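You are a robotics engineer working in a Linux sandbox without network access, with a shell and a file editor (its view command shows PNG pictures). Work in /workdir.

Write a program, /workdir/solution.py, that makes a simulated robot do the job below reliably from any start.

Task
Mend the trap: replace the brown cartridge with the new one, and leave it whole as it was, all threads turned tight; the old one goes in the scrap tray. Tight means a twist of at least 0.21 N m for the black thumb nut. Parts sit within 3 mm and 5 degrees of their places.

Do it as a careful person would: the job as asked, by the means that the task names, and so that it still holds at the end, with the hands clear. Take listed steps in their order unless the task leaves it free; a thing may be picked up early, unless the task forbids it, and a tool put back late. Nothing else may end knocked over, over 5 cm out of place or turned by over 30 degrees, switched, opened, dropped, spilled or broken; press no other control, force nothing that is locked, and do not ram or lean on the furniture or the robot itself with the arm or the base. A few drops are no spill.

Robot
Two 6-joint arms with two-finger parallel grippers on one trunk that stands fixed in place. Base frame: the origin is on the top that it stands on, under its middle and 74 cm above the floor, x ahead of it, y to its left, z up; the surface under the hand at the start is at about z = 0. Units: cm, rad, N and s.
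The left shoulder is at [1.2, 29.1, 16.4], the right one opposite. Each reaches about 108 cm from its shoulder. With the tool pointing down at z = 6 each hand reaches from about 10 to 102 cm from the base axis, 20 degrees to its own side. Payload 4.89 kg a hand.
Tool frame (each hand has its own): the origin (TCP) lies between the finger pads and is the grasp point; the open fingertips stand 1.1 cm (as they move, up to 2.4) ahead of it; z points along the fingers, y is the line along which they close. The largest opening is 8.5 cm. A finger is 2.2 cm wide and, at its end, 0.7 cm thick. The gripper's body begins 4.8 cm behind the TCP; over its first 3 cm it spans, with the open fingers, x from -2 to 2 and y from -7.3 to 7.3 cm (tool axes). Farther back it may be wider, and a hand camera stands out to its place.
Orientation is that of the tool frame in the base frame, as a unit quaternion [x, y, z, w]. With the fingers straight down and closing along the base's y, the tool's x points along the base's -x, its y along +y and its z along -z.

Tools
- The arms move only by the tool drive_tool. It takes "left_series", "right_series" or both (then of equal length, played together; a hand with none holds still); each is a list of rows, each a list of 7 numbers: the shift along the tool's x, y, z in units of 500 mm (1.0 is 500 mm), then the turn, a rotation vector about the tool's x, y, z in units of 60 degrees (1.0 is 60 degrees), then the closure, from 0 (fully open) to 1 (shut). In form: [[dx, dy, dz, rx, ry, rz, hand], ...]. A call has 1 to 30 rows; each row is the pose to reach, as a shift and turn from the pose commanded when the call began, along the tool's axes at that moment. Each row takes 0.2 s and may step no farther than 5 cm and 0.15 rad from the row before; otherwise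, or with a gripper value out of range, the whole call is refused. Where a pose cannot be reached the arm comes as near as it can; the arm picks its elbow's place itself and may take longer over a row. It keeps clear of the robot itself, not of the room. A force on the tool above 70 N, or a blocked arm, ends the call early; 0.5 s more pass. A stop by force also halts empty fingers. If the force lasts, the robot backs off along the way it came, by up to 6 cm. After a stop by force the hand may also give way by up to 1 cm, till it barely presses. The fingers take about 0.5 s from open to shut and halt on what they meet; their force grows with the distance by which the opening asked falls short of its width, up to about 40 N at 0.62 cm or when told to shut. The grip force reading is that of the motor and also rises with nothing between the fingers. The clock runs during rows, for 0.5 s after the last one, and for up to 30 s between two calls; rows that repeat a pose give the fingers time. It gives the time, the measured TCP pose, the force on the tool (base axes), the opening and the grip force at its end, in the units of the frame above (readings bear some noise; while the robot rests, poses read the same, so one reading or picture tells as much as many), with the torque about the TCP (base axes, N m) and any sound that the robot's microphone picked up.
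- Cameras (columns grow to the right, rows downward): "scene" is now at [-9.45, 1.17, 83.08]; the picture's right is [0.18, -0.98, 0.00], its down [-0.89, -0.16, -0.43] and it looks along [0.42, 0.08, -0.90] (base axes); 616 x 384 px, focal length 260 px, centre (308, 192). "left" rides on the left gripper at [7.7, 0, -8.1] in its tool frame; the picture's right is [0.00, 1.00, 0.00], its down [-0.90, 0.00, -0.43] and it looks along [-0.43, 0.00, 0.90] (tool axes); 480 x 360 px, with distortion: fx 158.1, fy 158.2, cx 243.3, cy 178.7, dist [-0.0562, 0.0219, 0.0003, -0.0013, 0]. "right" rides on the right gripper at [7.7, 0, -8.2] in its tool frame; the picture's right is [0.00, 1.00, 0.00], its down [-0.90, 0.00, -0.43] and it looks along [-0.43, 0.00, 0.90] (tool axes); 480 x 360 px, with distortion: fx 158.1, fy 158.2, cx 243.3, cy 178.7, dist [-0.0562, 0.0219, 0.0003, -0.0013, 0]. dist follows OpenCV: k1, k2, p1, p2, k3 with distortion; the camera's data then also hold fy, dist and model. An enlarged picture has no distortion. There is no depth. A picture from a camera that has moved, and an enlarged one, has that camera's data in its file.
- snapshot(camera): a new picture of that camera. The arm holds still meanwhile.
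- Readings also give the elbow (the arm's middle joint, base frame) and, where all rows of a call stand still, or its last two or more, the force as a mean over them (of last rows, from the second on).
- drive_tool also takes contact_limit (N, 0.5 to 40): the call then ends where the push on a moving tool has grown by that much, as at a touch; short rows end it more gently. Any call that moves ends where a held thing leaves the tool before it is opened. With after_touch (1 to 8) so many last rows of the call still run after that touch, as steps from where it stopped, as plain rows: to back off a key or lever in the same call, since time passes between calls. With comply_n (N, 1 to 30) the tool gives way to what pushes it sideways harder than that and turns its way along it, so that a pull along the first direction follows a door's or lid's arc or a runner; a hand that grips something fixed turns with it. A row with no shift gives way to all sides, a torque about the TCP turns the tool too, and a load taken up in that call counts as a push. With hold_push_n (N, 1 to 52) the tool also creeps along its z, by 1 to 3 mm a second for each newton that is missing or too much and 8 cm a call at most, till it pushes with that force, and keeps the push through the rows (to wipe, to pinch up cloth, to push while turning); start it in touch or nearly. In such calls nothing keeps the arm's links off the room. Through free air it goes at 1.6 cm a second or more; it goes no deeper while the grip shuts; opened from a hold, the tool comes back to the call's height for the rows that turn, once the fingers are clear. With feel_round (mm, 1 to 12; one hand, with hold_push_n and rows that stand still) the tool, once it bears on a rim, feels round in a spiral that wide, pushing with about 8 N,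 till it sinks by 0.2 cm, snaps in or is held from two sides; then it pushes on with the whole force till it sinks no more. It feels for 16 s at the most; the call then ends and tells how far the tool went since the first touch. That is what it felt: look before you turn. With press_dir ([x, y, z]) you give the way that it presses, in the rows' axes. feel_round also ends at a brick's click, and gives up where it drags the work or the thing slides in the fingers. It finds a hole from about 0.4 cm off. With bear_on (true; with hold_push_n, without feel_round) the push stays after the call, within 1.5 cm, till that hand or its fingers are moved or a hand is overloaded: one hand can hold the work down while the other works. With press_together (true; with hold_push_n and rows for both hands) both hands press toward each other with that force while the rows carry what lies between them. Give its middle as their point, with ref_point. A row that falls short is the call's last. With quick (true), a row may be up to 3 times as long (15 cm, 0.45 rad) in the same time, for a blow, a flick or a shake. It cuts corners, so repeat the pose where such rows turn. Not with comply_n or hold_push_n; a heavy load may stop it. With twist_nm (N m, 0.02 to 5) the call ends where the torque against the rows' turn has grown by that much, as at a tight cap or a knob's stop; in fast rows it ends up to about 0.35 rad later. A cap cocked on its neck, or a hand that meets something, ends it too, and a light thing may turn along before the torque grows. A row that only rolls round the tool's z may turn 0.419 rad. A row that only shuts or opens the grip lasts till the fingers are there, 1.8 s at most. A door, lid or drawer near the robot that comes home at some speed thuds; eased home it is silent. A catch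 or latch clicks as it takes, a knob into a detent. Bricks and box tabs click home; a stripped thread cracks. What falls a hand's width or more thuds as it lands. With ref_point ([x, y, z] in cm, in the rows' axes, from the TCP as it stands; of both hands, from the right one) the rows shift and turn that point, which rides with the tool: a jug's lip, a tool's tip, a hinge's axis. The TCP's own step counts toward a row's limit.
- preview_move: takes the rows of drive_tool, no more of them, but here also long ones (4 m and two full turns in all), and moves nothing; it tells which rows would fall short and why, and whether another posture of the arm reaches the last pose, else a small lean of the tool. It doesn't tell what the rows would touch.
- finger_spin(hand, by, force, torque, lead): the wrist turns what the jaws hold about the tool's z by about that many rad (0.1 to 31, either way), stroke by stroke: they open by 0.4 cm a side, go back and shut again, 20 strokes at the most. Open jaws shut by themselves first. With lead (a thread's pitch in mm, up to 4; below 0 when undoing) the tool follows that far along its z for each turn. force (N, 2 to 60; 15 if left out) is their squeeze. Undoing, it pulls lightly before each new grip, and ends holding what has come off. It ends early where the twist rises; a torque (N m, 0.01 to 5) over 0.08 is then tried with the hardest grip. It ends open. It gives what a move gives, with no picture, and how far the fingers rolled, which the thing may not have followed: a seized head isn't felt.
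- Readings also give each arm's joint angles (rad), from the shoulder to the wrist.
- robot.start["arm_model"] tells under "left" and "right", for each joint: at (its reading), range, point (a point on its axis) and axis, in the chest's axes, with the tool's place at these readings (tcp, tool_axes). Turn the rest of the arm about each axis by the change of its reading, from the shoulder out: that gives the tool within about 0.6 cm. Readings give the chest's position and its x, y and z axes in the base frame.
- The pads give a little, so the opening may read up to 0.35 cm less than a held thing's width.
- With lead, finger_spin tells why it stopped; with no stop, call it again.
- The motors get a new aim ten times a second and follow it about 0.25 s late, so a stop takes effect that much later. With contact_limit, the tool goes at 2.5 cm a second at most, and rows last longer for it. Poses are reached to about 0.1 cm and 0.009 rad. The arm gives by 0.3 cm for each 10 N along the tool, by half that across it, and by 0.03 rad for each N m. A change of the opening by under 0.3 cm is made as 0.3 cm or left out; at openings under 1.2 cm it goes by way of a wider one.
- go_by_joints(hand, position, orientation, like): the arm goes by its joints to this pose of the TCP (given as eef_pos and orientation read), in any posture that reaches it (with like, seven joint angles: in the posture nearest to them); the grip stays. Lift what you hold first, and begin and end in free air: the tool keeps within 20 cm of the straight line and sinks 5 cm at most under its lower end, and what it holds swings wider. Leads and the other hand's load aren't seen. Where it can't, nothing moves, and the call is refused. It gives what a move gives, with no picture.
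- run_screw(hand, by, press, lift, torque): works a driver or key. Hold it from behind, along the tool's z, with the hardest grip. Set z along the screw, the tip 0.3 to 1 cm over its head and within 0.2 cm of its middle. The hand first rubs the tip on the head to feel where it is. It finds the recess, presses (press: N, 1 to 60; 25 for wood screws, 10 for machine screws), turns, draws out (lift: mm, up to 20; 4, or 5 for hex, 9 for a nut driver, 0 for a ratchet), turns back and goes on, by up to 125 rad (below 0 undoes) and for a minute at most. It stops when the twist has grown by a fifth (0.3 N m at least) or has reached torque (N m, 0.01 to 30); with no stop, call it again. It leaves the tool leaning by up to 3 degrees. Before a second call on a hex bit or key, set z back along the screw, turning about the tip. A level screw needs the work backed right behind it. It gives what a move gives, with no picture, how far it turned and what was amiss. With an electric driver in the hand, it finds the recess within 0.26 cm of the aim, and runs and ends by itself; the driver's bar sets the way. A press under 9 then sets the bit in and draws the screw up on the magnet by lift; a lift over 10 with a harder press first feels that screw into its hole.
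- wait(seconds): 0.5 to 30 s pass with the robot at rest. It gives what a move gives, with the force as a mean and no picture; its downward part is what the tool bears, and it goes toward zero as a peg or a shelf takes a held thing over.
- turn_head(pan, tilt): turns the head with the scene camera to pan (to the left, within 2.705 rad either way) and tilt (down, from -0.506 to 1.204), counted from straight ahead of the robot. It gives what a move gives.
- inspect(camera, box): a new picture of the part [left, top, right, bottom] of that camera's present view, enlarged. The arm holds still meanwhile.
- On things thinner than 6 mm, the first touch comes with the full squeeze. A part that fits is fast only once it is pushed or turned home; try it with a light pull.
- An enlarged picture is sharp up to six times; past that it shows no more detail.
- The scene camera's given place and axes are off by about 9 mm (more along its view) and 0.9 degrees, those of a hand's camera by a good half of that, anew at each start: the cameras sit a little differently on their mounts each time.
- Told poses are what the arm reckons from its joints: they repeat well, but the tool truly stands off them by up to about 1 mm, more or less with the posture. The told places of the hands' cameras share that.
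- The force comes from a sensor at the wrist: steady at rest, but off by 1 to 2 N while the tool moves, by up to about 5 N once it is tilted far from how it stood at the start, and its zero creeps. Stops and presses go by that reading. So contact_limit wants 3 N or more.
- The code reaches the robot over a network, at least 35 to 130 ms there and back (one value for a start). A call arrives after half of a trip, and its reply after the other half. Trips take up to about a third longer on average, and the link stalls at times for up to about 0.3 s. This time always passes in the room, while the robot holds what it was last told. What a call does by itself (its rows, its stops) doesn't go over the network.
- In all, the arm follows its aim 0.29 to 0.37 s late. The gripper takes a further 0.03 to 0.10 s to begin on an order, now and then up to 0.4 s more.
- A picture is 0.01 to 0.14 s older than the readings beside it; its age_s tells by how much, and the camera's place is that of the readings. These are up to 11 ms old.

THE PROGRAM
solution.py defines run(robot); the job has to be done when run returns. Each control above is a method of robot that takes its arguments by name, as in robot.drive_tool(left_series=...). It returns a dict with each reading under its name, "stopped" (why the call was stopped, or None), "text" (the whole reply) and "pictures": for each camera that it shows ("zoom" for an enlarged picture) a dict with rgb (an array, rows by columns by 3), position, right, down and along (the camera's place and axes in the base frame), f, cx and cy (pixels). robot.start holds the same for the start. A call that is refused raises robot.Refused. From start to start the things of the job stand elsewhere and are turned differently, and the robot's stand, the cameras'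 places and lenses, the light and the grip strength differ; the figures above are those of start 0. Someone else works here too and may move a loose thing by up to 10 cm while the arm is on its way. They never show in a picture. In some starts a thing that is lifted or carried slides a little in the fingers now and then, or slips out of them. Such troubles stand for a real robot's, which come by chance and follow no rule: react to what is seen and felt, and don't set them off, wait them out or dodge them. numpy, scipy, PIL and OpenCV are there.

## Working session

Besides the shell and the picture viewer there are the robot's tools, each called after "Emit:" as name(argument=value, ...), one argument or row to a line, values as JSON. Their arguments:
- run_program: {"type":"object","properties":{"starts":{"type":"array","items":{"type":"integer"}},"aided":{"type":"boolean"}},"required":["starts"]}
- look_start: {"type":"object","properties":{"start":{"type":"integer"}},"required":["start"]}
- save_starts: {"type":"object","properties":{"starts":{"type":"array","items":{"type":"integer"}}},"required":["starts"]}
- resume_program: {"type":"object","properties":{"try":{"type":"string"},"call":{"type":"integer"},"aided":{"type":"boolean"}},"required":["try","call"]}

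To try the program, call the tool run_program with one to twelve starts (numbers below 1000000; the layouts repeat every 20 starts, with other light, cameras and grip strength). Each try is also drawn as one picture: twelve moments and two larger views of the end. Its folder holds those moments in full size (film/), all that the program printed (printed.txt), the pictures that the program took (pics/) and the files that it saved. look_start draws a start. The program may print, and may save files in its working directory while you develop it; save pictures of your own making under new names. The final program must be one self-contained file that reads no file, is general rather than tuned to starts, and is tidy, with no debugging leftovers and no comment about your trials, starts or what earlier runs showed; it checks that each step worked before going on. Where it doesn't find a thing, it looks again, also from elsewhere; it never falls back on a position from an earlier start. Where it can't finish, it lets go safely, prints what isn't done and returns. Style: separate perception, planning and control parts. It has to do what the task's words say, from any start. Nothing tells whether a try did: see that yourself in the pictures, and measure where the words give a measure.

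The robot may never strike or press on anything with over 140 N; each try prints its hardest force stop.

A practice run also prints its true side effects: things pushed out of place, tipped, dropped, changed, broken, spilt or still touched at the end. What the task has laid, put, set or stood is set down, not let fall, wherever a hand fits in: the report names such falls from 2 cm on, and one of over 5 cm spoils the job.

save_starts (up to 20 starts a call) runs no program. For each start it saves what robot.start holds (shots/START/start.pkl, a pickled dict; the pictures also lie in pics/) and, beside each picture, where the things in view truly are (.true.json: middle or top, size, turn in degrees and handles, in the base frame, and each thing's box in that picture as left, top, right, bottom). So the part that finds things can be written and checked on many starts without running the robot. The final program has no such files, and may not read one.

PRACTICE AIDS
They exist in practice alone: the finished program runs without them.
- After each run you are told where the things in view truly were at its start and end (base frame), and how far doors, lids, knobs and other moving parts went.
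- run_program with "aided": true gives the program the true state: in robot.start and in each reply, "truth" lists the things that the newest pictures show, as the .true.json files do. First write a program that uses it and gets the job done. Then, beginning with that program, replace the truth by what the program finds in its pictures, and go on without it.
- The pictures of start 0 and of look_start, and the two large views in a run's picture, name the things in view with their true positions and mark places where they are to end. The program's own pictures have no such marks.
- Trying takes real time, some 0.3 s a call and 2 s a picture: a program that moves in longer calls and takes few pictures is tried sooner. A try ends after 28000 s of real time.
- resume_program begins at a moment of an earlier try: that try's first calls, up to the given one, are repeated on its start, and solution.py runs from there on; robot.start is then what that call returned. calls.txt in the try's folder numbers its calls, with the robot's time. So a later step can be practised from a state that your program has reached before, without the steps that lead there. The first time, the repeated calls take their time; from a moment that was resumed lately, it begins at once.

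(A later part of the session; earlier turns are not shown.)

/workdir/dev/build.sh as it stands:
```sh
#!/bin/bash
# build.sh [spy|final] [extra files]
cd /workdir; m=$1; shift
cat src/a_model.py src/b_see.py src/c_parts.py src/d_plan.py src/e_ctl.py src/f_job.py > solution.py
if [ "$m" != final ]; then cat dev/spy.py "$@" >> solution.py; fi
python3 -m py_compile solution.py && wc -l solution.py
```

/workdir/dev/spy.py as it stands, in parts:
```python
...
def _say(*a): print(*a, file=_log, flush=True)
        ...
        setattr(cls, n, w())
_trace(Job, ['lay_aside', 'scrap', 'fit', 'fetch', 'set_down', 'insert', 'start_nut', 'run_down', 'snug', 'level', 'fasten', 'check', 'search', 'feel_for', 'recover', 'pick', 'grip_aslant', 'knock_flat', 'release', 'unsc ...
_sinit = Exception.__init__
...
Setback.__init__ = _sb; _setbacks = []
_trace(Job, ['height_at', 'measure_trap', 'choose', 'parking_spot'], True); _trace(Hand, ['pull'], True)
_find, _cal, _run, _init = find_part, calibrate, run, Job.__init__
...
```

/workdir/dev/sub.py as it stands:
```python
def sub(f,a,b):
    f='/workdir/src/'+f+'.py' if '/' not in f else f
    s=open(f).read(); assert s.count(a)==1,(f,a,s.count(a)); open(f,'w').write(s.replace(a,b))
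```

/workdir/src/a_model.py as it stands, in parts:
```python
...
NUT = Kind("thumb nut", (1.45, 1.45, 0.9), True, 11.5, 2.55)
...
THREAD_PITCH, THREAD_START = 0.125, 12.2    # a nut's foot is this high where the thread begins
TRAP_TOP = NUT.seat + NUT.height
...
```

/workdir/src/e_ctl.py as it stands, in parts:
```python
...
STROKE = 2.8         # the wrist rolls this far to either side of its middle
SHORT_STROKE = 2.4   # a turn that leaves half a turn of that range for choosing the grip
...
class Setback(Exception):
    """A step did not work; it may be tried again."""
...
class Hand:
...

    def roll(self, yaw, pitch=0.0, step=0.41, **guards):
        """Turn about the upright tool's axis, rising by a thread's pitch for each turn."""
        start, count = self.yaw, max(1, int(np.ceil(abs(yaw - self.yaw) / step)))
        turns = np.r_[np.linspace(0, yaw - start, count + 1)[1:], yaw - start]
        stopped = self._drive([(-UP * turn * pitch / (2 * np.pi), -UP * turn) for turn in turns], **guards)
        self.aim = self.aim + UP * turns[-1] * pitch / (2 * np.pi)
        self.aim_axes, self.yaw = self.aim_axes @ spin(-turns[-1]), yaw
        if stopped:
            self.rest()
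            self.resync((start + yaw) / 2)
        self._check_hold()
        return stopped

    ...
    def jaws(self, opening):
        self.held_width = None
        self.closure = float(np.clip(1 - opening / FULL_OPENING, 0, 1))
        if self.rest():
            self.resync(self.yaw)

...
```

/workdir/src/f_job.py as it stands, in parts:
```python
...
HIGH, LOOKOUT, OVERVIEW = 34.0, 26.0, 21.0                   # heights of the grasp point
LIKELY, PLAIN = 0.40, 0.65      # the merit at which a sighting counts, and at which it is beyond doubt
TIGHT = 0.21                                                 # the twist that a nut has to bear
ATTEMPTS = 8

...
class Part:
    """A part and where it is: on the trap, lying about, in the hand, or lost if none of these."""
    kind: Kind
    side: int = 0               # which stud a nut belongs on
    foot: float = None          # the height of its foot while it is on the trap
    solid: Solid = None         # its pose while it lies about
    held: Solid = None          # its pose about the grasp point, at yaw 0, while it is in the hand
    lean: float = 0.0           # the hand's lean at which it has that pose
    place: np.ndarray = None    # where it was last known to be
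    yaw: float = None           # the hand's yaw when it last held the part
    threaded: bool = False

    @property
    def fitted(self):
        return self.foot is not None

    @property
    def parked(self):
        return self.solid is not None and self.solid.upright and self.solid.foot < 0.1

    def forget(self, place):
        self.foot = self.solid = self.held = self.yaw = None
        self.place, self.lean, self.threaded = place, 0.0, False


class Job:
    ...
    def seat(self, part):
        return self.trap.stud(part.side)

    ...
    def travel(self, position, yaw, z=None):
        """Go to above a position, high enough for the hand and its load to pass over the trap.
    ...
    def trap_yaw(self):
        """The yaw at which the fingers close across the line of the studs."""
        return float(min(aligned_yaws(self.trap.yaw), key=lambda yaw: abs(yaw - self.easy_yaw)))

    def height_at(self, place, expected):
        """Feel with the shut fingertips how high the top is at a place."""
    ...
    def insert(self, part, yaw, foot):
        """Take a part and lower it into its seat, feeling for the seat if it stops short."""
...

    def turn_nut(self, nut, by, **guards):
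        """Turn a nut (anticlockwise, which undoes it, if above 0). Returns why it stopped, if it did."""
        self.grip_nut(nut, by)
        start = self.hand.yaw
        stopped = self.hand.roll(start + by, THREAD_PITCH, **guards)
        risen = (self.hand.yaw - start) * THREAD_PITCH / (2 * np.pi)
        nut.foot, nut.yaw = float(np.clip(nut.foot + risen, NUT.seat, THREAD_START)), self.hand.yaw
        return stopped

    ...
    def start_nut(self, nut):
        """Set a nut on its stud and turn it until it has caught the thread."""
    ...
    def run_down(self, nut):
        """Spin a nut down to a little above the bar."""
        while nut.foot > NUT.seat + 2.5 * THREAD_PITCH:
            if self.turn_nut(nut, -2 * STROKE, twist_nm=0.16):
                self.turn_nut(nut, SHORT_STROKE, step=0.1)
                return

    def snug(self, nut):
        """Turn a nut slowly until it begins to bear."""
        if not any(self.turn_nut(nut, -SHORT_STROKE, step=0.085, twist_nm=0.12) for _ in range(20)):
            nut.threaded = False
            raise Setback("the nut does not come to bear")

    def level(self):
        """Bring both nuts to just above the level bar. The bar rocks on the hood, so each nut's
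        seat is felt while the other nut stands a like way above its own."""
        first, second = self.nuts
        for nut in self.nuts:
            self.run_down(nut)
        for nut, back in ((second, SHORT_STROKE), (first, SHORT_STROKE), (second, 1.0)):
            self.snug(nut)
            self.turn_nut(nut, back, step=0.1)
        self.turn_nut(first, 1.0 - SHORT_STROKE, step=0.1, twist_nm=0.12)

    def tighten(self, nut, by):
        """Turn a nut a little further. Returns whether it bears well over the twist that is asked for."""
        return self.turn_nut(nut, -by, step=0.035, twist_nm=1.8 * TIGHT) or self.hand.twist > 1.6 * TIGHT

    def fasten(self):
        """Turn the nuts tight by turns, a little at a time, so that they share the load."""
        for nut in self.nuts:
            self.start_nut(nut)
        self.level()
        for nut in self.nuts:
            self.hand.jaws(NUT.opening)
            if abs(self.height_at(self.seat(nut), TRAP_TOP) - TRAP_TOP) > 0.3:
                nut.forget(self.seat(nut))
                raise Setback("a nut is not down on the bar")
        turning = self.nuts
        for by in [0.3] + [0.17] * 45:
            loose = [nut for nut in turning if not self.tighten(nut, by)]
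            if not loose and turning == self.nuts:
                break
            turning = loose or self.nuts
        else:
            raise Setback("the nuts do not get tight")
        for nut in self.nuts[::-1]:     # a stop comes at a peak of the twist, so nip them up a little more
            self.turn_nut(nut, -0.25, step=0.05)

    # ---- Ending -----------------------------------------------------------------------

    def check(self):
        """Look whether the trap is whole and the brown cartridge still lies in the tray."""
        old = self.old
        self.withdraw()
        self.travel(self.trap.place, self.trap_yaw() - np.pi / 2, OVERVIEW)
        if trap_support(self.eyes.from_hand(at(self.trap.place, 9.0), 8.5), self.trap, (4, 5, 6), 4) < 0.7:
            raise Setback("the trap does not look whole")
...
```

```bash
cd /workdir; cp -r src tmp/src_023; cat dev/sub.py; python3 - <<'EOF'
import sys; sys.path.insert(0,'dev')
from sub import sub
sub('src/e_ctl.py','''    def roll(self, yaw, pitch=0.0, step=0.41, **guards):''','''    def roll(self, yaw, pitch=0.0, step=0.41, rest=1, **guards):''')
sub('src/e_ctl.py','''count + 1)[1:], yaw - start]''','''count + 1)[1:], [yaw - start] * rest]''')
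s=open('src/f_job.py').read()
a=s.index('    def snug(self, nut):'); b=s.index('    # ---- Ending ---')
s=s[:a]+'''    def snug(self, nut):
        """Turn a nut slowly until it begins to bear."""
        if not any(self.turn_nut(nut, -SHORT_STROKE, step=0.085, twist_nm=0.12) for _ in range(20)):
            nut.threaded = False
            raise Setback("the nut does not come to bear")
        nut.foot = NUT.seat

    def back_off(self, nut):
        """Undo a nut by two strokes. Returns whether it runs free; a jammed one slips in the fingers."""
        self.turn_nut(nut, 2 * STROKE)
        jammed = self.turn_nut(nut, 2 * STROKE, twist_nm=0.2)
        if jammed:
            nut.foot = NUT.seat
        return not jammed

    def level(self):
        """Bring both nuts to just above the level bar. The bar rocks on the hood, so each nut's
        seat is felt while the other nut stands two strokes above its own."""
        first, second = self.nuts
        for nut in 2 * self.nuts:       # a jammed nut comes free once the other one is loose
            if nut.foot < NUT.seat + THREAD_PITCH:
                self.back_off(nut)
        for nut in self.nuts:
            self.run_down(nut)
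        for nut, other in ((second, first), (first, second)):
            self.snug(nut)
            if not self.back_off(nut):
                self.turn_nut(other, 2 * STROKE)
                raise Setback("a nut has jammed")
        self.snug(second)
        self.turn_nut(second, SLACK - second.lead, step=0.1)
        for by in (-2 * STROKE, SLACK - first.lead - 2 * STROKE):
            self.turn_nut(first, by, twist_nm=0.16)

    def strain(self, nut, push, twist, count=11):
        """Turn a nut by small pushes until it resists with a twist. Returns whether it comes to that.
        The usual count takes in a whole flat of the nut, since the fingers slip early on a corner."""
        for _ in range(count):
            self.turn_nut(nut, push, step=0.6 * abs(push), rest=0)
            if -np.sign(push) * self.hand.twist > twist:
                return True
        return False

    def draw_up(self, twist):
        """Turn the nuts by turns, a little at a time, until each of them bears a twist."""
        loose = self.nuts
        for _ in range(20):
            loose = [nut for nut in loose if not self.strain(nut, -PUSH, twist, 3)]
            if not loose:
                return
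        raise Setback("the nuts do not get tight")

    def fasten(self):
        """Turn both nuts tight so that they share the load, and try whether each of them holds."""
        for nut in self.nuts:
            self.start_nut(nut)
        self.level()
        for nut in self.nuts:
            self.hand.jaws(NUT.opening)
            if abs(self.height_at(self.seat(nut), TRAP_TOP) - TRAP_TOP) > 0.3:
                nut.forget(self.seat(nut))
                raise Setback("a nut is not down on the bar")
        for twist in (0.7 * TIGHT, 1.4 * TIGHT, 1.8 * TIGHT):
            self.draw_up(twist)
        for nut in self.nuts:
            self.strain(nut, -PUSH, FIRM)
        for nut in self.nuts[::-1]:
            holds = self.strain(nut, PUSH, 1.3 * TIGHT)
            self.strain(nut, -PUSH, FIRM)
            if not holds:
                nut.lead = min(nut.lead + 0.4, SLACK)
                raise Setback("a nut comes undone too easily")

'''+s[b:]
open('src/f_job.py','w').write(s)
sub('src/f_job.py','''TIGHT = 0.21                                                 # the twist that a nut has to bear
''','''TIGHT, FIRM = 0.21, 0.6         # the twist that a nut has to bear, and the one that it is given
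SLACK, PUSH = 1.75, 0.06        # the turn that frees a nut from the tilted bar, and a step in tightening
''')
sub('src/f_job.py','''    threaded: bool = False
''','''    threaded: bool = False
    lead: float = 0.0           # the turn by which a nut that came out too slack goes ahead of the other
''')
sub('src/f_job.py','''    def turn_nut(self, nut, by, **guards):''','''    def turn_nut(self, nut, by, **manner):''')
sub('src/f_job.py','''THREAD_PITCH, **guards)''','''THREAD_PITCH, **manner)''')
sub('dev/spy.py',"'snug', 'level',","'snug', 'back_off', 'draw_up', 'level',")
sub('dev/spy.py',"'choose', 'parking_spot'], True)","'choose', 'parking_spot', 'strain'], True)")
EOF
cat > dev/measure.py <<'EOF'

def _yaws(self):
    r = self.robot.r.inspect(camera='right', box=[0, 0, 480, 360])
    n = {int(x['centre'][1] > self.trap.place[1]): x['yaw'] for x in r.get('truth', []) if x['name'] == 'black thumb nut'}
    return [n.get(0), n.get(1)]
def _after(name):
    f = getattr(Job, name)
    def g(self, *a):
        r = f(self, *a); _say('YAWS', name, *[x.side if isinstance(x, Part) else round(x, 2) for x in a], _yaws(self)); return r
    setattr(Job, name, g)
for _n in ('snug', 'level', 'draw_up', 'fasten'): _after(_n)
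_check = Job.check
def _check2(self):
    _check(self); h = self.hand; out = []
    self.travel(self.trap.place, self.trap_yaw() - np.pi / 2, OVERVIEW); h.robot.wait(seconds=30); out.append(_yaws(self))
    for nut in self.nuts:
        h.jaws(NUT.opening); T = []
        for k in range(9):
            self.turn_nut(nut, PUSH, step=0.6 * PUSH, rest=0); T.append(round(-100 * h.twist))
            if T[-1] > 32: break
        out.append(T)
    _say('TORQUES', out); print(out)
Job.check = _check2
EOF
cat > tmp/tq2.py <<'EOF'
import sys,re,glob
for f in sorted(g for p in sys.argv[1:] for g in glob.glob(f'runs/{p}*/log.txt')):
    L=open(f).read().split('\n')
    if '> level' not in L: continue
    L=L[L.index('> level'):]; out=[]; T=[]; push=False
    for l in L:
        if l.startswith('> check'): break
        if l.startswith('> turn_nut'): push=abs(abs(float(l.split()[-1]))-0.06)<1e-6; last=None
        m=re.match(r"  \d+ t=\S+ drive 2  p=.*Tz=(\S+)",l)
        if m and push: last=round(100*float(m[1]))
        if l.startswith(('> turn_nut','= strain')): pass
        if m and push and 'w=2.' in l or m and push and 'w=3.' in l: T.append(last)
        if l.startswith('= strain'): out.append(','.join(map(str,T))); T=[]
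        if l.startswith('YAWS'): out.append('<'+re.sub(r'\.0\b| ','',l[5:])+'>')
        if l.startswith('! '): out.append('!!'+l[10:])
    print(f.split('/')[1],*out,[l for l in L if l.startswith('TORQ')])
EOF
dev/build.sh spy dev/measure.py
```

```text
def sub(f,a,b):
    f='/workdir/src/'+f+'.py' if '/' not in f else f
    s=open(f).read(); assert s.count(a)==1,(f,a,s.count(a)); open(f,'w').write(s.replace(a,b))
1946 solution.py
```

Emit:
run_program(
  starts=[56,60,59,57,64,55,67,68,69,70,71,72],
  aided=true,
)

```text
start 56: the program ran to its end; ended at 1481 s after 834 calls; force stops 0; side effects: none; picture: runs/028_start56/film.png
truly, at the start (base frame, cm): new cartridge middle [37.5, -14.5, 2.8], turned -118.0 degrees; clear trap hood middle [28.5, -5.0, 6.8], turned -90.0 degrees; red clamp bar middle [28.5, -5.0, 10.9], turned -90.0 degrees; black thumb nut middle [28.5, -0.6, 12.4], turned -90.0 degrees; black thumb nut middle [28.5, -9.4, 12.4], turned -90.0 degrees; brown cartridge middle [28.5, -5.0, 6.1], turned -90.0 degrees; scrap tray top [30.5, 19.0, 0.4], turned -90.0 degrees; cream stem knob middle [43.5, -36.0, 2.8], turned 90.0 degrees; leaflet middle [61.9, -62.0, 13.3], turned -90.0 degrees; cream stem knob middle [43.5, -30.0, 2.8], turned 90.0 degrees; leaflet middle [55.0, -3.3, 13.3], turned -86.0 degrees; cream stem knob middle [36.9, -36.0, 2.8], turned -90.0 degrees; cream stem knob middle [36.9, -30.0, 2.8], turned -90.0 degrees; fittings board middle [33.5, -33.0, 1.5], turned -90.0 degrees; scrap tray middle [30.5, 19.0, 2.0], turned -90.0 degrees; centring ring middle [32.9, -36.0, 1.8], turned -90.0 degrees
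truly, at the end (base frame, cm): new cartridge middle [28.6, -5.0, 6.1], turned -118.0 degrees; clear trap hood middle [28.5, -4.9, 6.8], turned -91.0 degrees; red clamp bar middle [28.6, -5.1, 10.9], turned -90.0 degrees; black thumb nut middle [28.5, -0.6, 12.4], turned -165.0 degrees; black thumb nut middle [28.5, -9.4, 12.4], turned -155.0 degrees; brown cartridge middle [30.5, 19.0, 3.2], turned -90.0 degrees; scrap tray top [30.5, 19.0, 0.4], turned -90.0 degrees; leaflet middle [55.0, -3.3, 13.3], turned -86.0 degrees; scrap tray middle [30.5, 19.0, 2.0], turned -90.0 degrees; cream stem knob middle [36.9, -30.0, 2.8], turned -90.0 degrees; hose nipple middle [28.3, -30.0, 2.6], turned -90.0 degrees; knurled union nut middle [23.5, -29.7, 1.9], turned -90.0 degrees; centring ring middle [32.9, -30.0, 1.8], turned -90.0 degrees; cream stem knob middle [43.5, -30.0, 2.8], turned 90.0 degrees
[[-155.0, -168.0], [39], [29, 33]]

start 60: the program ran to its end; ended at 1383 s after 715 calls; force stops 0; side effects: none; picture: runs/028_start60/film.png
truly, at the start (base frame, cm): new cartridge middle [28.1, -20.1, 2.8], turned 31.0 degrees; clear trap hood middle [28.5, -5.0, 6.8], turned -90.0 degrees; red clamp bar middle [28.5, -5.0, 10.9], turned -90.0 degrees; black thumb nut middle [28.5, -0.6, 12.4], turned -90.0 degrees; black thumb nut middle [28.5, -9.4, 12.4], turned -90.0 degrees; brown cartridge middle [28.5, -5.0, 6.1], turned -90.0 degrees; scrap tray top [30.5, 19.0, 0.4], turned -90.0 degrees; leaflet middle [56.9, 0.9, 13.3], turned -80.0 degrees; cream stem knob middle [43.5, -36.0, 2.8], turned 90.0 degrees; cream stem knob middle [43.5, -30.0, 2.8], turned 90.0 degrees; leaflet middle [61.9, -62.0, 13.3], turned -90.0 degrees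; cream stem knob middle [36.9, -36.0, 2.8], turned -90.0 degrees; cream stem knob middle [36.9, -30.0, 2.8], turned -90.0 degrees; fittings board middle [33.5, -33.0, 1.5], turned -90.0 degrees; scrap tray middle [30.5, 19.0, 2.0], turned -90.0 degrees; centring ring middle [32.9, -36.0, 1.8], turned -90.0 degrees
truly, at the end (base frame, cm): new cartridge middle [28.5, -5.0, 6.1], turned 169.0 degrees; clear trap hood middle [28.5, -5.0, 6.8], turned -83.0 degrees; red clamp bar middle [28.5, -5.0, 10.9], turned 91.0 degrees; black thumb nut middle [28.5, -0.6, 12.4], turned -94.0 degrees; black thumb nut middle [28.5, -9.4, 12.4], turned -72.0 degrees; brown cartridge middle [30.4, 19.1, 3.2], turned -90.0 degrees; scrap tray top [30.5, 19.0, 0.4], turned -90.0 degrees; leaflet middle [56.9, 0.9, 13.3], turned -80.0 degrees; scrap tray middle [30.5, 19.0, 2.0], turned -90.0 degrees; cream stem knob middle [36.9, -30.0, 2.8], turned -90.0 degrees; hose nipple middle [28.3, -30.0, 2.6], turned -90.0 degrees; knurled union nut middle [23.5, -29.7, 1.9], turned -90.0 degrees; centring ring middle [32.9, -30.0, 1.8], turned -90.0 degrees; cream stem knob middle [43.5, -30.0, 2.8], turned 90.0 degrees
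[[-73.0, -95.0], [29, 45], [29, 45]]
['276:the part slipped out of the fingers']

start 59: the program ran to its end; ended at 1424 s after 737 calls; force stops 0; side effects: none; picture: runs/028_start59/film.png
truly, at the start (base frame, cm): new cartridge middle [38.7, 0.4, 2.8], turned 94.0 degrees; clear trap hood middle [28.5, -5.0, 6.8], turned -90.0 degrees; red clamp bar middle [28.5, -5.0, 10.9], turned -90.0 degrees; black thumb nut middle [28.5, -0.6, 12.4], turned -90.0 degrees; black thumb nut middle [28.5, -9.4, 12.4], turned -90.0 degrees; brown cartridge middle [28.5, -5.0, 6.1], turned -90.0 degrees; scrap tray top [30.5, 19.0, 0.4], turned -90.0 degrees; leaflet middle [55.3, -0.9, 13.3], turned -84.0 degrees; cream stem knob middle [43.5, -30.0, 2.8], turned 90.0 degrees; cream stem knob middle [36.9, -30.0, 2.8], turned -90.0 degrees; cream stem knob middle [43.5, -36.0, 2.8], turned 90.0 degrees; cream stem knob middle [36.9, -36.0, 2.8], turned -90.0 degrees; fittings board middle [33.5, -33.0, 1.5], turned -90.0 degrees; centring ring middle [32.9, -30.0, 1.8], turned -90.0 degrees; centring ring middle [32.9, -36.0, 1.8], turned -90.0 degrees; hose nipple middle [28.3, -30.0, 2.6], turned -90.0 degrees
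truly, at the end (base frame, cm): new cartridge middle [28.5, -4.9, 6.1], turned 139.0 degrees; clear trap hood middle [28.5, -5.0, 6.8], turned -92.0 degrees; red clamp bar middle [28.5, -5.0, 10.9], turned -89.0 degrees; black thumb nut middle [28.5, -0.6, 12.4], turned -4.0 degrees; black thumb nut middle [28.5, -9.4, 12.4], turned -83.0 degrees; brown cartridge middle [30.4, 19.1, 3.2], turned -90.0 degrees; scrap tray top [30.5, 19.0, 0.4], turned -90.0 degrees; leaflet middle [55.3, -0.9, 13.3], turned -84.0 degrees; scrap tray middle [30.5, 19.0, 2.0], turned -90.0 degrees; cream stem knob middle [36.9, -30.0, 2.8], turned -90.0 degrees; hose nipple middle [28.3, -30.0, 2.6], turned -90.0 degrees; knurled union nut middle [23.5, -29.7, 1.9], turned -90.0 degrees; centring ring middle [32.9, -30.0, 1.8], turned -90.0 degrees; cream stem knob middle [43.5, -30.0, 2.8], turned 90.0 degrees
[[-83.0, -5.0], [33], [23, 43]]

start 57: the program ran to its end; ended at 1326 s after 681 calls; force stops 0; side effects: none; picture: runs/028_start57/film.png
truly, at the start (base frame, cm): new cartridge middle [11.5, -5.7, 2.8], turned 124.0 degrees; clear trap hood middle [23.5, 5.0, 6.8], turned -90.0 degrees; red clamp bar middle [23.5, 5.0, 10.9], turned -90.0 degrees; black thumb nut middle [23.5, 9.4, 12.4], turned -90.0 degrees; black thumb nut middle [23.5, 0.6, 12.4], turned -90.0 degrees; brown cartridge middle [23.5, 5.0, 6.1], turned -90.0 degrees; scrap tray top [25.5, 29.0, 0.4], turned -90.0 degrees; leaflet middle [50.9, 14.0, 13.3], turned -75.0 degrees; scrap tray middle [25.5, 29.0, 2.0], turned -90.0 degrees; cream stem knob middle [38.5, -20.0, 2.8], turned 90.0 degrees; cream stem knob middle [38.5, -26.0, 2.8], turned 90.0 degrees; cream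 stem knob middle [31.9, -20.0, 2.8], turned -90.0 degrees
truly, at the end (base frame, cm): new cartridge middle [23.5, 5.0, 6.1], turned 79.0 degrees; clear trap hood middle [23.5, 5.1, 6.8], turned -90.0 degrees; red clamp bar middle [23.5, 5.0, 10.9], turned -90.0 degrees; black thumb nut middle [23.5, 9.4, 12.4], turned -89.0 degrees; black thumb nut middle [23.5, 0.6, 12.4], turned -89.0 degrees; brown cartridge middle [25.4, 28.9, 3.2], turned -96.0 degrees; scrap tray top [25.5, 29.0, 0.4], turned -90.0 degrees; leaflet middle [50.9, 14.0, 13.3], turned -75.0 degrees; scrap tray middle [25.5, 29.0, 2.0], turned -90.0 degrees; cream stem knob middle [31.9, -20.0, 2.8], turned -90.0 degrees; hose nipple middle [23.3, -20.0, 2.6], turned -90.0 degrees; knurled union nut middle [18.5, -19.7, 1.9], turned -90.0 degrees; centring ring middle [27.9, -20.0, 1.8], turned -90.0 degrees; cream stem knob middle [38.5, -20.0, 2.8], turned 90.0 degrees
[[-92.0, -91.0], [25, 18, 51], [32, 47]]

start 64: the program ran to its end; ended at 1443 s after 788 calls; force stops 0; side effects: none; picture: runs/028_start64/film.png
truly, at the start (base frame, cm): new cartridge middle [39.4, -5.3, 2.8], turned 163.0 degrees; clear trap hood middle [28.5, -5.0, 6.8], turned -90.0 degrees; red clamp bar middle [28.5, -5.0, 10.9], turned -90.0 degrees; black thumb nut middle [28.5, -0.6, 12.4], turned -90.0 degrees; black thumb nut middle [28.5, -9.4, 12.4], turned -90.0 degrees; brown cartridge middle [28.5, -5.0, 6.1], turned -90.0 degrees; scrap tray top [30.5, 19.0, 0.4], turned -90.0 degrees; leaflet middle [59.4, -13.8, 13.3], turned -93.0 degrees; scrap tray middle [30.5, 19.0, 2.0], turned -90.0 degrees; cream stem knob middle [43.5, -30.0, 2.8], turned 90.0 degrees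; cream stem knob middle [36.9, -30.0, 2.8], turned -90.0 degrees; cream stem knob middle [43.5, -36.0, 2.8], turned 90.0 degrees; cream stem knob middle [36.9, -36.0, 2.8], turned -90.0 degrees; fittings board middle [33.5, -33.0, 1.5], turned -90.0 degrees; centring ring middle [32.9, -30.0, 1.8], turned -90.0 degrees
truly, at the end (base frame, cm): new cartridge middle [28.5, -5.0, 6.1], turned 163.0 degrees; clear trap hood middle [28.5, -5.0, 6.8], turned -121.0 degrees; red clamp bar middle [28.5, -5.1, 10.9], turned 90.0 degrees; black thumb nut middle [28.5, -0.6, 12.4], turned -92.0 degrees; black thumb nut middle [28.5, -9.4, 12.4], turned 162.0 degrees; brown cartridge middle [30.3, 19.2, 3.2], turned -95.0 degrees; scrap tray top [30.5, 19.0, 0.4], turned -90.0 degrees; scrap tray middle [30.5, 19.0, 2.0], turned -90.0 degrees; leaflet middle [59.4, -13.8, 13.3], turned -93.0 degrees; cream stem knob middle [36.9, -30.0, 2.8], turned -90.0 degrees; hose nipple middle [28.3, -30.0, 2.6], turned -90.0 degrees; knurled union nut middle [23.5, -29.7, 1.9], turned -90.0 degrees; centring ring middle [32.9, -30.0, 1.8], turned -90.0 degrees; cream stem knob middle [43.5, -30.0, 2.8], turned 90.0 degrees
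[[162.0, -93.0], [42], [54]]
['154:the part slipped out of the fingers', '261:the part slipped out of the fingers', '308:the part slipped out of the fingers']

start 55: the program ran to its end; ended at 1278 s after 686 calls; force stops 0; side effects: none; picture: runs/028_start55/film.png
truly, at the start (base frame, cm): new cartridge middle [14.5, -12.2, 2.8], turned -1.0 degrees; clear trap hood middle [28.5, -5.0, 6.8], turned -90.0 degrees; red clamp bar middle [28.5, -5.0, 10.9], turned -90.0 degrees; black thumb nut middle [28.5, -0.6, 12.4], turned -90.0 degrees; black thumb nut middle [28.5, -9.4, 12.4], turned -90.0 degrees; brown cartridge middle [28.5, -5.0, 6.1], turned -90.0 degrees; scrap tray top [30.5, 19.0, 0.4], turned -90.0 degrees; leaflet middle [59.2, 2.6, 13.3], turned -95.0 degrees; cream stem knob middle [43.5, -30.0, 2.8], turned 90.0 degrees; cream stem knob middle [43.5, -36.0, 2.8], turned 90.0 degrees; cream stem knob middle [36.9, -30.0, 2.8], turned -90.0 degrees; cream stem knob middle [36.9, -36.0, 2.8], turned -90.0 degrees; scrap tray middle [30.5, 19.0, 2.0], turned -90.0 degrees; fittings board middle [33.5, -33.0, 1.5], turned -90.0 degrees; centring ring middle [32.9, -30.0, 1.8], turned -90.0 degrees; centring ring middle [32.9, -36.0, 1.8], turned -90.0 degrees
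truly, at the end (base frame, cm): new cartridge middle [28.5, -5.0, 6.1], turned -1.0 degrees; clear trap hood middle [28.5, -4.9, 6.8], turned -89.0 degrees; red clamp bar middle [28.5, -5.0, 10.9], turned -90.0 degrees; black thumb nut middle [28.5, -0.6, 12.4], turned -91.0 degrees; black thumb nut middle [28.5, -9.4, 12.4], turned -89.0 degrees; brown cartridge middle [30.4, 19.2, 3.2], turned -90.0 degrees; scrap tray top [30.5, 19.0, 0.4], turned -90.0 degrees; scrap tray middle [30.5, 19.0, 2.0], turned -90.0 degrees; leaflet middle [59.2, 2.6, 13.3], turned -95.0 degrees; cream stem knob middle [36.9, -30.0, 2.8], turned -90.0 degrees; hose nipple middle [28.3, -30.0, 2.6], turned -90.0 degrees; knurled union nut middle [23.5, -29.7, 1.9], turned -90.0 degrees; centring ring middle [32.9, -30.0, 1.8], turned -90.0 degrees; cream stem knob middle [43.5, -30.0, 2.8], turned 90.0 degrees
[[-89.0, -91.0], [39], [29, 46]]

start 67: the program ran to its end; ended at 1301 s after 692 calls; force stops 0; side effects: none; picture: runs/028_start67/film.png
truly, at the start (base frame, cm): new cartridge middle [23.5, 12.3, 2.8], turned -87.0 degrees; clear trap hood middle [23.5, 0.0, 6.8], turned -90.0 degrees; red clamp bar middle [23.5, 0.0, 10.9], turned -90.0 degrees; black thumb nut middle [23.5, 4.4, 12.4], turned -90.0 degrees; black thumb nut middle [23.5, -4.4, 12.4], turned -90.0 degrees; brown cartridge middle [23.5, 0.0, 6.1], turned -90.0 degrees; scrap tray top [25.5, 24.0, 0.4], turned -90.0 degrees; leaflet middle [51.6, 8.7, 13.3], turned -75.0 degrees; cream stem knob middle [38.5, -25.0, 2.8], turned 90.0 degrees; cream stem knob middle [31.9, -25.0, 2.8], turned -90.0 degrees; cream stem knob middle [38.5, -31.0, 2.8], turned 90.0 degrees
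truly, at the end (base frame, cm): new cartridge middle [23.5, 0.0, 6.1], turned 94.0 degrees; clear trap hood middle [23.5, 0.0, 6.8], turned -90.0 degrees; red clamp bar middle [23.5, 0.0, 10.9], turned -90.0 degrees; black thumb nut middle [23.5, 4.4, 12.4], turned -86.0 degrees; black thumb nut middle [23.5, -4.4, 12.4], turned -89.0 degrees; brown cartridge middle [25.4, 24.0, 3.2], turned -90.0 degrees; scrap tray top [25.5, 24.0, 0.4], turned -90.0 degrees; leaflet middle [51.6, 8.7, 13.3], turned -75.0 degrees; scrap tray middle [25.5, 24.0, 2.0], turned -90.0 degrees; cream stem knob middle [31.9, -25.0, 2.8], turned -90.0 degrees; hose nipple middle [23.3, -25.0, 2.6], turned -90.0 degrees; knurled union nut middle [18.5, -24.7, 1.9], turned -90.0 degrees; centring ring middle [27.9, -25.0, 1.8], turned -90.0 degrees; cream stem knob middle [38.5, -25.0, 2.8], turned 90.0 degrees
[[-89.0, -87.0], [48], [47]]

start 68: the program ran to its end; ended at 1590 s after 838 calls; force stops 0; side effects: none; picture: runs/028_start68/film.png
truly, at the start (base frame, cm): new cartridge middle [14.3, -19.8, 2.8], turned 23.0 degrees; clear trap hood middle [28.5, -5.0, 6.8], turned -90.0 degrees; red clamp bar middle [28.5, -5.0, 10.9], turned -90.0 degrees; black thumb nut middle [28.5, -0.6, 12.4], turned -90.0 degrees; black thumb nut middle [28.5, -9.4, 12.4], turned -90.0 degrees; brown cartridge middle [28.5, -5.0, 6.1], turned -90.0 degrees; scrap tray top [30.5, 19.0, 0.4], turned -90.0 degrees; leaflet middle [52.1, 0.4, 13.3], turned -85.0 degrees; cream stem knob middle [43.5, -30.0, 2.8], turned 90.0 degrees; cream stem knob middle [43.5, -36.0, 2.8], turned 90.0 degrees; cream stem knob middle [36.9, -30.0, 2.8], turned -90.0 degrees;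 cream stem knob middle [36.9, -36.0, 2.8], turned -90.0 degrees; scrap tray middle [30.5, 19.0, 2.0], turned -90.0 degrees; fittings board middle [33.5, -33.0, 1.5], turned -90.0 degrees; centring ring middle [32.9, -30.0, 1.8], turned -90.0 degrees; centring ring middle [32.9, -36.0, 1.8], turned -90.0 degrees
truly, at the end (base frame, cm): new cartridge middle [28.5, -5.0, 6.1], turned 83.0 degrees; clear trap hood middle [28.5, -5.0, 6.8], turned -85.0 degrees; red clamp bar middle [28.6, -5.0, 10.9], turned -90.0 degrees; black thumb nut middle [28.5, -0.6, 12.4], turned -161.0 degrees; black thumb nut middle [28.5, -9.4, 12.4], turned -42.0 degrees; brown cartridge middle [30.5, 19.2, 3.2], turned -90.0 degrees; scrap tray top [30.5, 19.0, 0.4], turned -90.0 degrees; leaflet middle [52.1, 0.4, 13.3], turned -85.0 degrees; scrap tray middle [30.5, 19.0, 2.0], turned -90.0 degrees; hose nipple middle [28.3, -30.0, 2.6], turned -90.0 degrees; cream stem knob middle [36.9, -30.0, 2.8], turned -90.0 degrees; knurled union nut middle [23.5, -29.7, 1.9], turned -90.0 degrees; centring ring middle [32.9, -30.0, 1.8], turned -90.0 degrees; cream stem knob middle [43.5, -30.0, 2.8], turned 90.0 degrees
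[[-43.0, -163.0], [42], [43]]

start 69: the program ran to its end; ended at 492 s after 485 calls; force stops 0; side effects: none; picture: runs/028_start69/film.png
truly, at the start (base frame, cm): new cartridge middle [11.8, -12.2, 2.8], turned -94.0 degrees; clear trap hood middle [23.5, 0.0, 6.8], turned -90.0 degrees; red clamp bar middle [23.5, 0.0, 10.9], turned -90.0 degrees; black thumb nut middle [23.5, 4.4, 12.4], turned -90.0 degrees; black thumb nut middle [23.5, -4.4, 12.4], turned -90.0 degrees; brown cartridge middle [23.5, 0.0, 6.1], turned -90.0 degrees; scrap tray top [25.5, 24.0, 0.4], turned -90.0 degrees; leaflet middle [45.8, 1.9, 13.3], turned -91.0 degrees; cream stem knob middle [38.5, -25.0, 2.8], turned 90.0 degrees; cream stem knob middle [38.5, -31.0, 2.8], turned 90.0 degrees; scrap tray middle [25.5, 24.0, 2.0], turned -90.0 degrees; cream stem knob middle [31.9, -25.0, 2.8], turned -90.0 degrees; cream stem knob middle [31.9, -31.0, 2.8], turned -90.0 degrees; fittings board middle [28.5, -28.0, 1.5], turned -90.0 degrees; centring ring middle [27.9, -25.0, 1.8], turned -90.0 degrees; centring ring middle [27.9, -31.0, 1.8], turned -90.0 degrees
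truly, at the end (base frame, cm): new cartridge middle [23.5, 0.0, 6.1], turned -95.0 degrees; clear trap hood middle [9.3, 16.6, 3.5], turned 89.0 degrees; red clamp bar middle [23.5, -15.0, 0.6], turned -180.0 degrees; black thumb nut middle [31.5, 10.0, 0.9], turned 143.0 degrees; black thumb nut middle [23.5, 13.0, 0.9], turned 59.0 degrees; brown cartridge middle [25.5, 24.0, 3.2], turned -90.0 degrees; scrap tray top [25.5, 24.0, 0.4], turned -90.0 degrees; scrap tray middle [25.5, 24.0, 2.0], turned -90.0 degrees; leaflet middle [45.8, 1.9, 13.3], turned -91.0 degrees
Stopped: the hand cannot get at the hood. Not done: fit the hood; fit the clamp bar; put on the second nut; put on the first nut; turn both nuts tight; check the trap and the scrap tray.
['277:the hand cannot get at the hood', '309:the hand cannot get at the hood', '338:the hand cannot get at the hood', '367:the hand cannot get at the hood', '397:the hand cannot get at the hood', '426:the hand cannot get at the hood']

start 70: the program ran to its end; ended at 1346 s after 728 calls; force stops 0; side effects: none; picture: runs/028_start70/film.png
truly, at the start (base frame, cm): new cartridge middle [26.2, -15.5, 2.8], turned 112.0 degrees; clear trap hood middle [23.5, 0.0, 6.8], turned -90.0 degrees; red clamp bar middle [23.5, 0.0, 10.9], turned -90.0 degrees; black thumb nut middle [23.5, 4.4, 12.4], turned -90.0 degrees; black thumb nut middle [23.5, -4.4, 12.4], turned -90.0 degrees; brown cartridge middle [23.5, 0.0, 6.1], turned -90.0 degrees; scrap tray top [25.5, 24.0, 0.4], turned -90.0 degrees; cream stem knob middle [38.5, -25.0, 2.8], turned 90.0 degrees; cream stem knob middle [38.5, -31.0, 2.8], turned 90.0 degrees; leaflet middle [51.8, 2.8, 13.3], turned -96.0 degrees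; cream stem knob middle [31.9, -25.0, 2.8], turned -90.0 degrees; cream stem knob middle [31.9, -31.0, 2.8], turned -90.0 degrees; fittings board middle [28.5, -28.0, 1.5], turned -90.0 degrees; leaflet middle [56.9, -57.0, 13.3], turned -90.0 degrees; centring ring middle [27.9, -25.0, 1.8], turned -90.0 degrees; centring ring middle [27.9, -31.0, 1.8], turned -90.0 degrees
truly, at the end (base frame, cm): new cartridge middle [23.5, 0.0, 6.1], turned -53.0 degrees; clear trap hood middle [23.4, 0.0, 6.8], turned -90.0 degrees; red clamp bar middle [23.5, 0.0, 10.9], turned -90.0 degrees; black thumb nut middle [23.5, 4.4, 12.4], turned 145.0 degrees; black thumb nut middle [23.5, -4.4, 12.4], turned 171.0 degrees; brown cartridge middle [25.2, 24.0, 3.2], turned -90.0 degrees; scrap tray top [25.5, 24.0, 0.4], turned -90.0 degrees; leaflet middle [51.8, 2.8, 13.3], turned -96.0 degrees; scrap tray middle [25.5, 24.0, 2.0], turned -90.0 degrees; cream stem knob middle [31.9, -25.0, 2.8], turned -90.0 degrees; hose nipple middle [23.3, -25.0, 2.6], turned -90.0 degrees; knurled union nut middle [18.5, -24.7, 1.9], turned -90.0 degrees; centring ring middle [27.9, -25.0, 1.8], turned -90.0 degrees; cream stem knob middle [38.5, -25.0, 2.8], turned 90.0 degrees
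[[170.0, 144.0], [45], [37]]

start 71: the program ran to its end; ended at 527 s after 495 calls; force stops 0; side effects: none; picture: runs/028_start71/film.png
truly, at the start (base frame, cm): new cartridge middle [15.5, 0.2, 2.8], turned -22.0 degrees; clear trap hood middle [23.5, 5.0, 6.8], turned -90.0 degrees; red clamp bar middle [23.5, 5.0, 10.9], turned -90.0 degrees; black thumb nut middle [23.5, 9.4, 12.4], turned -90.0 degrees; black thumb nut middle [23.5, 0.6, 12.4], turned -90.0 degrees; brown cartridge middle [23.5, 5.0, 6.1], turned -90.0 degrees; scrap tray top [25.5, 29.0, 0.4], turned -90.0 degrees; leaflet middle [51.0, 8.0, 13.3], turned -79.0 degrees; cream stem knob middle [38.5, -20.0, 2.8], turned 90.0 degrees; cream stem knob middle [38.5, -26.0, 2.8], turned 90.0 degrees; cream stem knob middle [31.9, -20.0, 2.8], turned -90.0 degrees; cream stem knob middle [31.9, -26.0, 2.8], turned -90.0 degrees; fittings board middle [28.5, -23.0, 1.5], turned -90.0 degrees; scrap tray middle [25.5, 29.0, 2.0], turned -90.0 degrees; centring ring middle [27.9, -20.0, 1.8], turned -90.0 degrees
truly, at the end (base frame, cm): new cartridge middle [23.5, 5.0, 6.1], turned 69.0 degrees; clear trap hood middle [23.5, 5.1, 6.8], turned -90.0 degrees; red clamp bar middle [7.1, 19.9, 0.6], turned -106.0 degrees; black thumb nut middle [29.5, -9.0, 0.9], turned 49.0 degrees; black thumb nut middle [17.5, -8.9, 0.9], turned 54.0 degrees; brown cartridge middle [25.4, 29.0, 3.2], turned -90.0 degrees; scrap tray top [25.5, 29.0, 0.4], turned -90.0 degrees; scrap tray middle [25.5, 29.0, 2.0], turned -90.0 degrees; leaflet middle [51.0, 8.0, 13.3], turned -79.0 degrees
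Stopped: the hand cannot get at the clamp bar. Not done: fit the clamp bar; put on the second nut; put on the first nut; turn both nuts tight; check the trap and the scrap tray.
['287:the hand cannot get at the clamp bar', '318:the hand cannot get at the clamp bar', '347:the hand cannot get at the clamp bar', '376:the hand cannot get at the clamp bar', '406:the hand cannot get at the clamp bar', '436:the hand cannot get at the clamp bar']

start 72: the program ran to its end; ended at 1280 s after 692 calls; force stops 0; side effects: none; picture: runs/028_start72/film.png
truly, at the start (base frame, cm): new cartridge middle [33.8, 4.1, 2.8], turned -74.0 degrees; clear trap hood middle [23.5, 0.0, 6.8], turned -90.0 degrees; red clamp bar middle [23.5, 0.0, 10.9], turned -90.0 degrees; black thumb nut middle [23.5, 4.4, 12.4], turned -90.0 degrees; black thumb nut middle [23.5, -4.4, 12.4], turned -90.0 degrees; brown cartridge middle [23.5, 0.0, 6.1], turned -90.0 degrees; scrap tray top [25.5, 24.0, 0.4], turned -90.0 degrees; leaflet middle [48.8, 3.1, 13.3], turned -94.0 degrees; cream stem knob middle [38.5, -25.0, 2.8], turned 90.0 degrees; cream stem knob middle [31.9, -25.0, 2.8], turned -90.0 degrees; cream stem knob middle [38.5, -31.0, 2.8], turned 90.0 degrees; cream stem knob middle [31.9, -31.0, 2.8], turned -90.0 degrees
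truly, at the end (base frame, cm): new cartridge middle [23.5, 0.0, 6.1], turned -75.0 degrees; clear trap hood middle [23.5, 0.0, 6.8], turned -97.0 degrees; red clamp bar middle [23.5, 0.0, 10.9], turned -90.0 degrees; black thumb nut middle [23.5, 4.4, 12.4], turned -93.0 degrees; black thumb nut middle [23.5, -4.4, 12.4], turned -155.0 degrees; brown cartridge middle [25.3, 24.0, 3.2], turned -90.0 degrees; scrap tray top [25.5, 24.0, 0.4], turned -90.0 degrees; leaflet middle [48.8, 3.1, 13.3], turned -94.0 degrees; scrap tray middle [25.5, 24.0, 2.0], turned -90.0 degrees; hose nipple middle [23.3, -25.0, 2.6], turned -90.0 degrees; cream stem knob middle [31.9, -25.0, 2.8], turned -90.0 degrees; knurled union nut middle [18.5, -24.7, 1.9], turned -90.0 degrees; centring ring middle [27.9, -25.0, 1.8], turned -90.0 degrees; cream stem knob middle [38.5, -25.0, 2.8], turned 90.0 degrees
[[-155.0, -94.0], [46], [51]]
```

```bash
cd /workdir; python3 tmp/tq2.py 028
```

```text
028_start55 <snug1[-171,-116]> <snug-1[-112,165]> <snug1[169,-111]> <level[-13,-10]> 0,1,0 1,0,-2 1,2,1 -2,0,2 -3,1,4 2,-1,-3 5,6,7 6,5,5 13,14,17 14,14,17 <draw_up0.15[-64,-62]> 27,30 23,30 <draw_up0.29[-71,-69]> 34,41 37,38 <draw_up0.38[-76,-75]> 44,38,30,26,19,23,40,49,53,51,58 43,58,63 -31 50,60,66 -39 69 <fasten[-89,-91]> ['TORQUES [[-89.0, -91.0], [39], [29, 46]]']
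028_start56 <snug1[-169,-113]> <snug-1[-116,168]> <snug1[166,-111]> <level[-15,-11]> 1,5,6 5,3,5 6,5,6 6,4,5 6,5,6 5,5,5 6,5,5 5,5,5 6,6,7 3,5,6 5,8,9 4,6,7 10,11,7 6,8,9 10,10,15 8,11,14 13,15 <draw_up0.15[-98,-101]> 18,17,16 14,16,16 22,22,22 22,21,23 29,32 28,21,32 <draw_up0.29[-124,-131]> 35,35,29 35,36,35 26,40 23,41 <draw_up0.38[-140,-147]> 43,43,50,47,48,38,40,32,23,29,41 47,43,53,48,36,8,32,22,30,50,37 -35 57,44,64 -36 46,62 <fasten[-155,-168]> ['TORQUES [[-155.0, -168.0], [39], [29, 33]]']
028_start57 <snug1[-169,-119]> <snug-1[-119,162]> <snug1[163,-114]> <level[-19,-13]> 2,3,3 2,3,2 3,3,4 1,2,4 3,4,5 4,4,3 7,4,10 8,8,9 15 12,13,14 18 <draw_up0.15[-62,-63]> 18,19,30 24,26,26 30 <draw_up0.29[-72,-75]> 26,21,28 37,41 37,40 <draw_up0.38[-77,-80]> 43,16,54,55,68 53,51,61 -35 42,65 -43 54,64 <fasten[-92,-91]> ['TORQUES [[-92.0, -91.0], [25, 18, 51], [32, 47]]']
028_start59 <snug1[-168,-23]> <snug-1[-109,-102]> <snug1[173,-23]> <level[-7,77]> 0,-2,1 -1,-1,0 0,-3,-2 -2,-2,-1 -1,-1,-1 0,0,2 2,-4,6 4,4,4 13,11,11 10,12,16 21 <draw_up0.15[-60,25]> 24,33 20,23,29 35 <draw_up0.29[-67,12]> 29,20,5 41 20,43 <draw_up0.38[-68,9]> 39,48,54,54,65 47,36,28,27,18,4,25,49,45,50,63 -22,-42 39,49,65 -16,-43 46,59,51,35,34,27,21,9,19,41,61 <fasten[-83,-5]> ['TORQUES [[-83.0, -5.0], [33], [23, 43]]']
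028_start60 <snug1[-163,-124]> <snug-1[-98,158]> <snug1[-177,-124]> <level[2,-23]> 7,6,4 6,5,5 4,8,3 7,7,3 7,6,4 5,9,10 8,10,5 10,13,12 11,16 15 <draw_up0.15[-44,-67]> 12,19,21 21,30 19,27,34 <draw_up0.29[-60,-74]> 41 35,41 <draw_up0.38[-63,-80]> 45,42,55,61 48,40,53,56,65 -34 65 -32 64 <fasten[-73,-95]> ['TORQUES [[-73.0, -95.0], [29, 45], [29, 45]]']
028_start64 <snug1[-165,-127]> <snug-1[135,154]> <snug1[57,-115]> <level[-124,-14]> -3,2,3 0,3,0 -1,-1,1 4,-1,-4 3,4,6 4,2,2 7,9,9 8,4,6 14,18 9,12,12 18 <draw_up0.15[-170,-65]> 22,10,16 21,26,36 38 <draw_up0.29[178,-75]> 34,27,45 41 <draw_up0.38[175,-78]> 50,52,54,53,68 48,35,58,65 -49 57,73 -52 51,71 <fasten[162,-93]> ['TORQUES [[162.0, -93.0], [42], [54]]']
028_start67 <snug1[-171,-119]> <snug-1[-119,162]> <snug1[163,-117]> <level[-19,-17]> 3,4,5 4,3,5 3,3,1 6,3,4 6,4,6 4,7,8 10,10,13 10,13,12 17 17 <draw_up0.15[-62,-60]> 20,21,22 21,27,28 20,31 35 <draw_up0.29[-75,-71]> 38 36,37,36 44 <draw_up0.38[-77,-82]> 49,41,59,56,65 61 -45 56,69 -57 65 <fasten[-89,-87]> ['TORQUES [[-89.0, -87.0], [48], [47]]']
028_start68 <snug1[-161,-137]> <snug-1[16,144]> <snug1[-63,-119]> <level[116,-19]> 7,5,5 6,6,6 7,5,6 4,6,4 3,6,6 6,7,7 6,6,7 7,6,4 7,4,7 6,7,7 8,8,8 6,6,8 9,10,11 11,10,11 13,14,9 11,12,15 16 <draw_up0.15[31,-100]> 17,19,16 16,16,17 20,19,23 20,22,23 27,19,31 25,25,29 32 <draw_up0.29[1,-133]> 32,29,32 34,33,39 34,27,33 39 <draw_up0.38[-12,-143]> 41,40,48,47,51,41,57,55,46,62 37,26,33,41,48,51,54,53,50,62 -34 62 -40 69 <fasten[-42,-163]> ['TORQUES [[-43.0, -163.0], [42], [43]]']
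028_start70 <snug1[86,112]> <snug-1[149,34]> <snug1[70,112]> <level[-111,-148]> 2,4,3 4,5,4 3,5,3 -1,4,4 4,4,4 5,4,6 7,7,8 7,10,9 13,15 11,19 <draw_up0.15[-156,165]> 17,13,18 21,25,27 20,35 39 <draw_up0.29[-172,153]> 24,35,41 33,26,30 44 <draw_up0.38[-176,151]> 44,56,42,56,69 46,57,65 -30 63 -51 64 <fasten[170,144]> ['TORQUES [[170.0, 144.0], [45], [37]]']
028_start72 <snug1[178,-122]> <snug-1[-173,160]> <snug1[108,-120]> <level[-73,-20]> 3,3,3 2,3,1 2,3,3 4,0,2 5,3,3 4,2,4 2,7,4 6,9,7 7,13,9 14,9,15 14,23 <draw_up0.15[-127,-66]> 27,27,30 17,26,25 43 <draw_up0.29[-137,-79]> 41 45 <draw_up0.38[-140,-82]> 44,53,44,47,70 39,51,58,68 -55 69 -45 76 <fasten[-155,-94]> ['TORQUES [[-155.0, -94.0], [46], [51]]']
```

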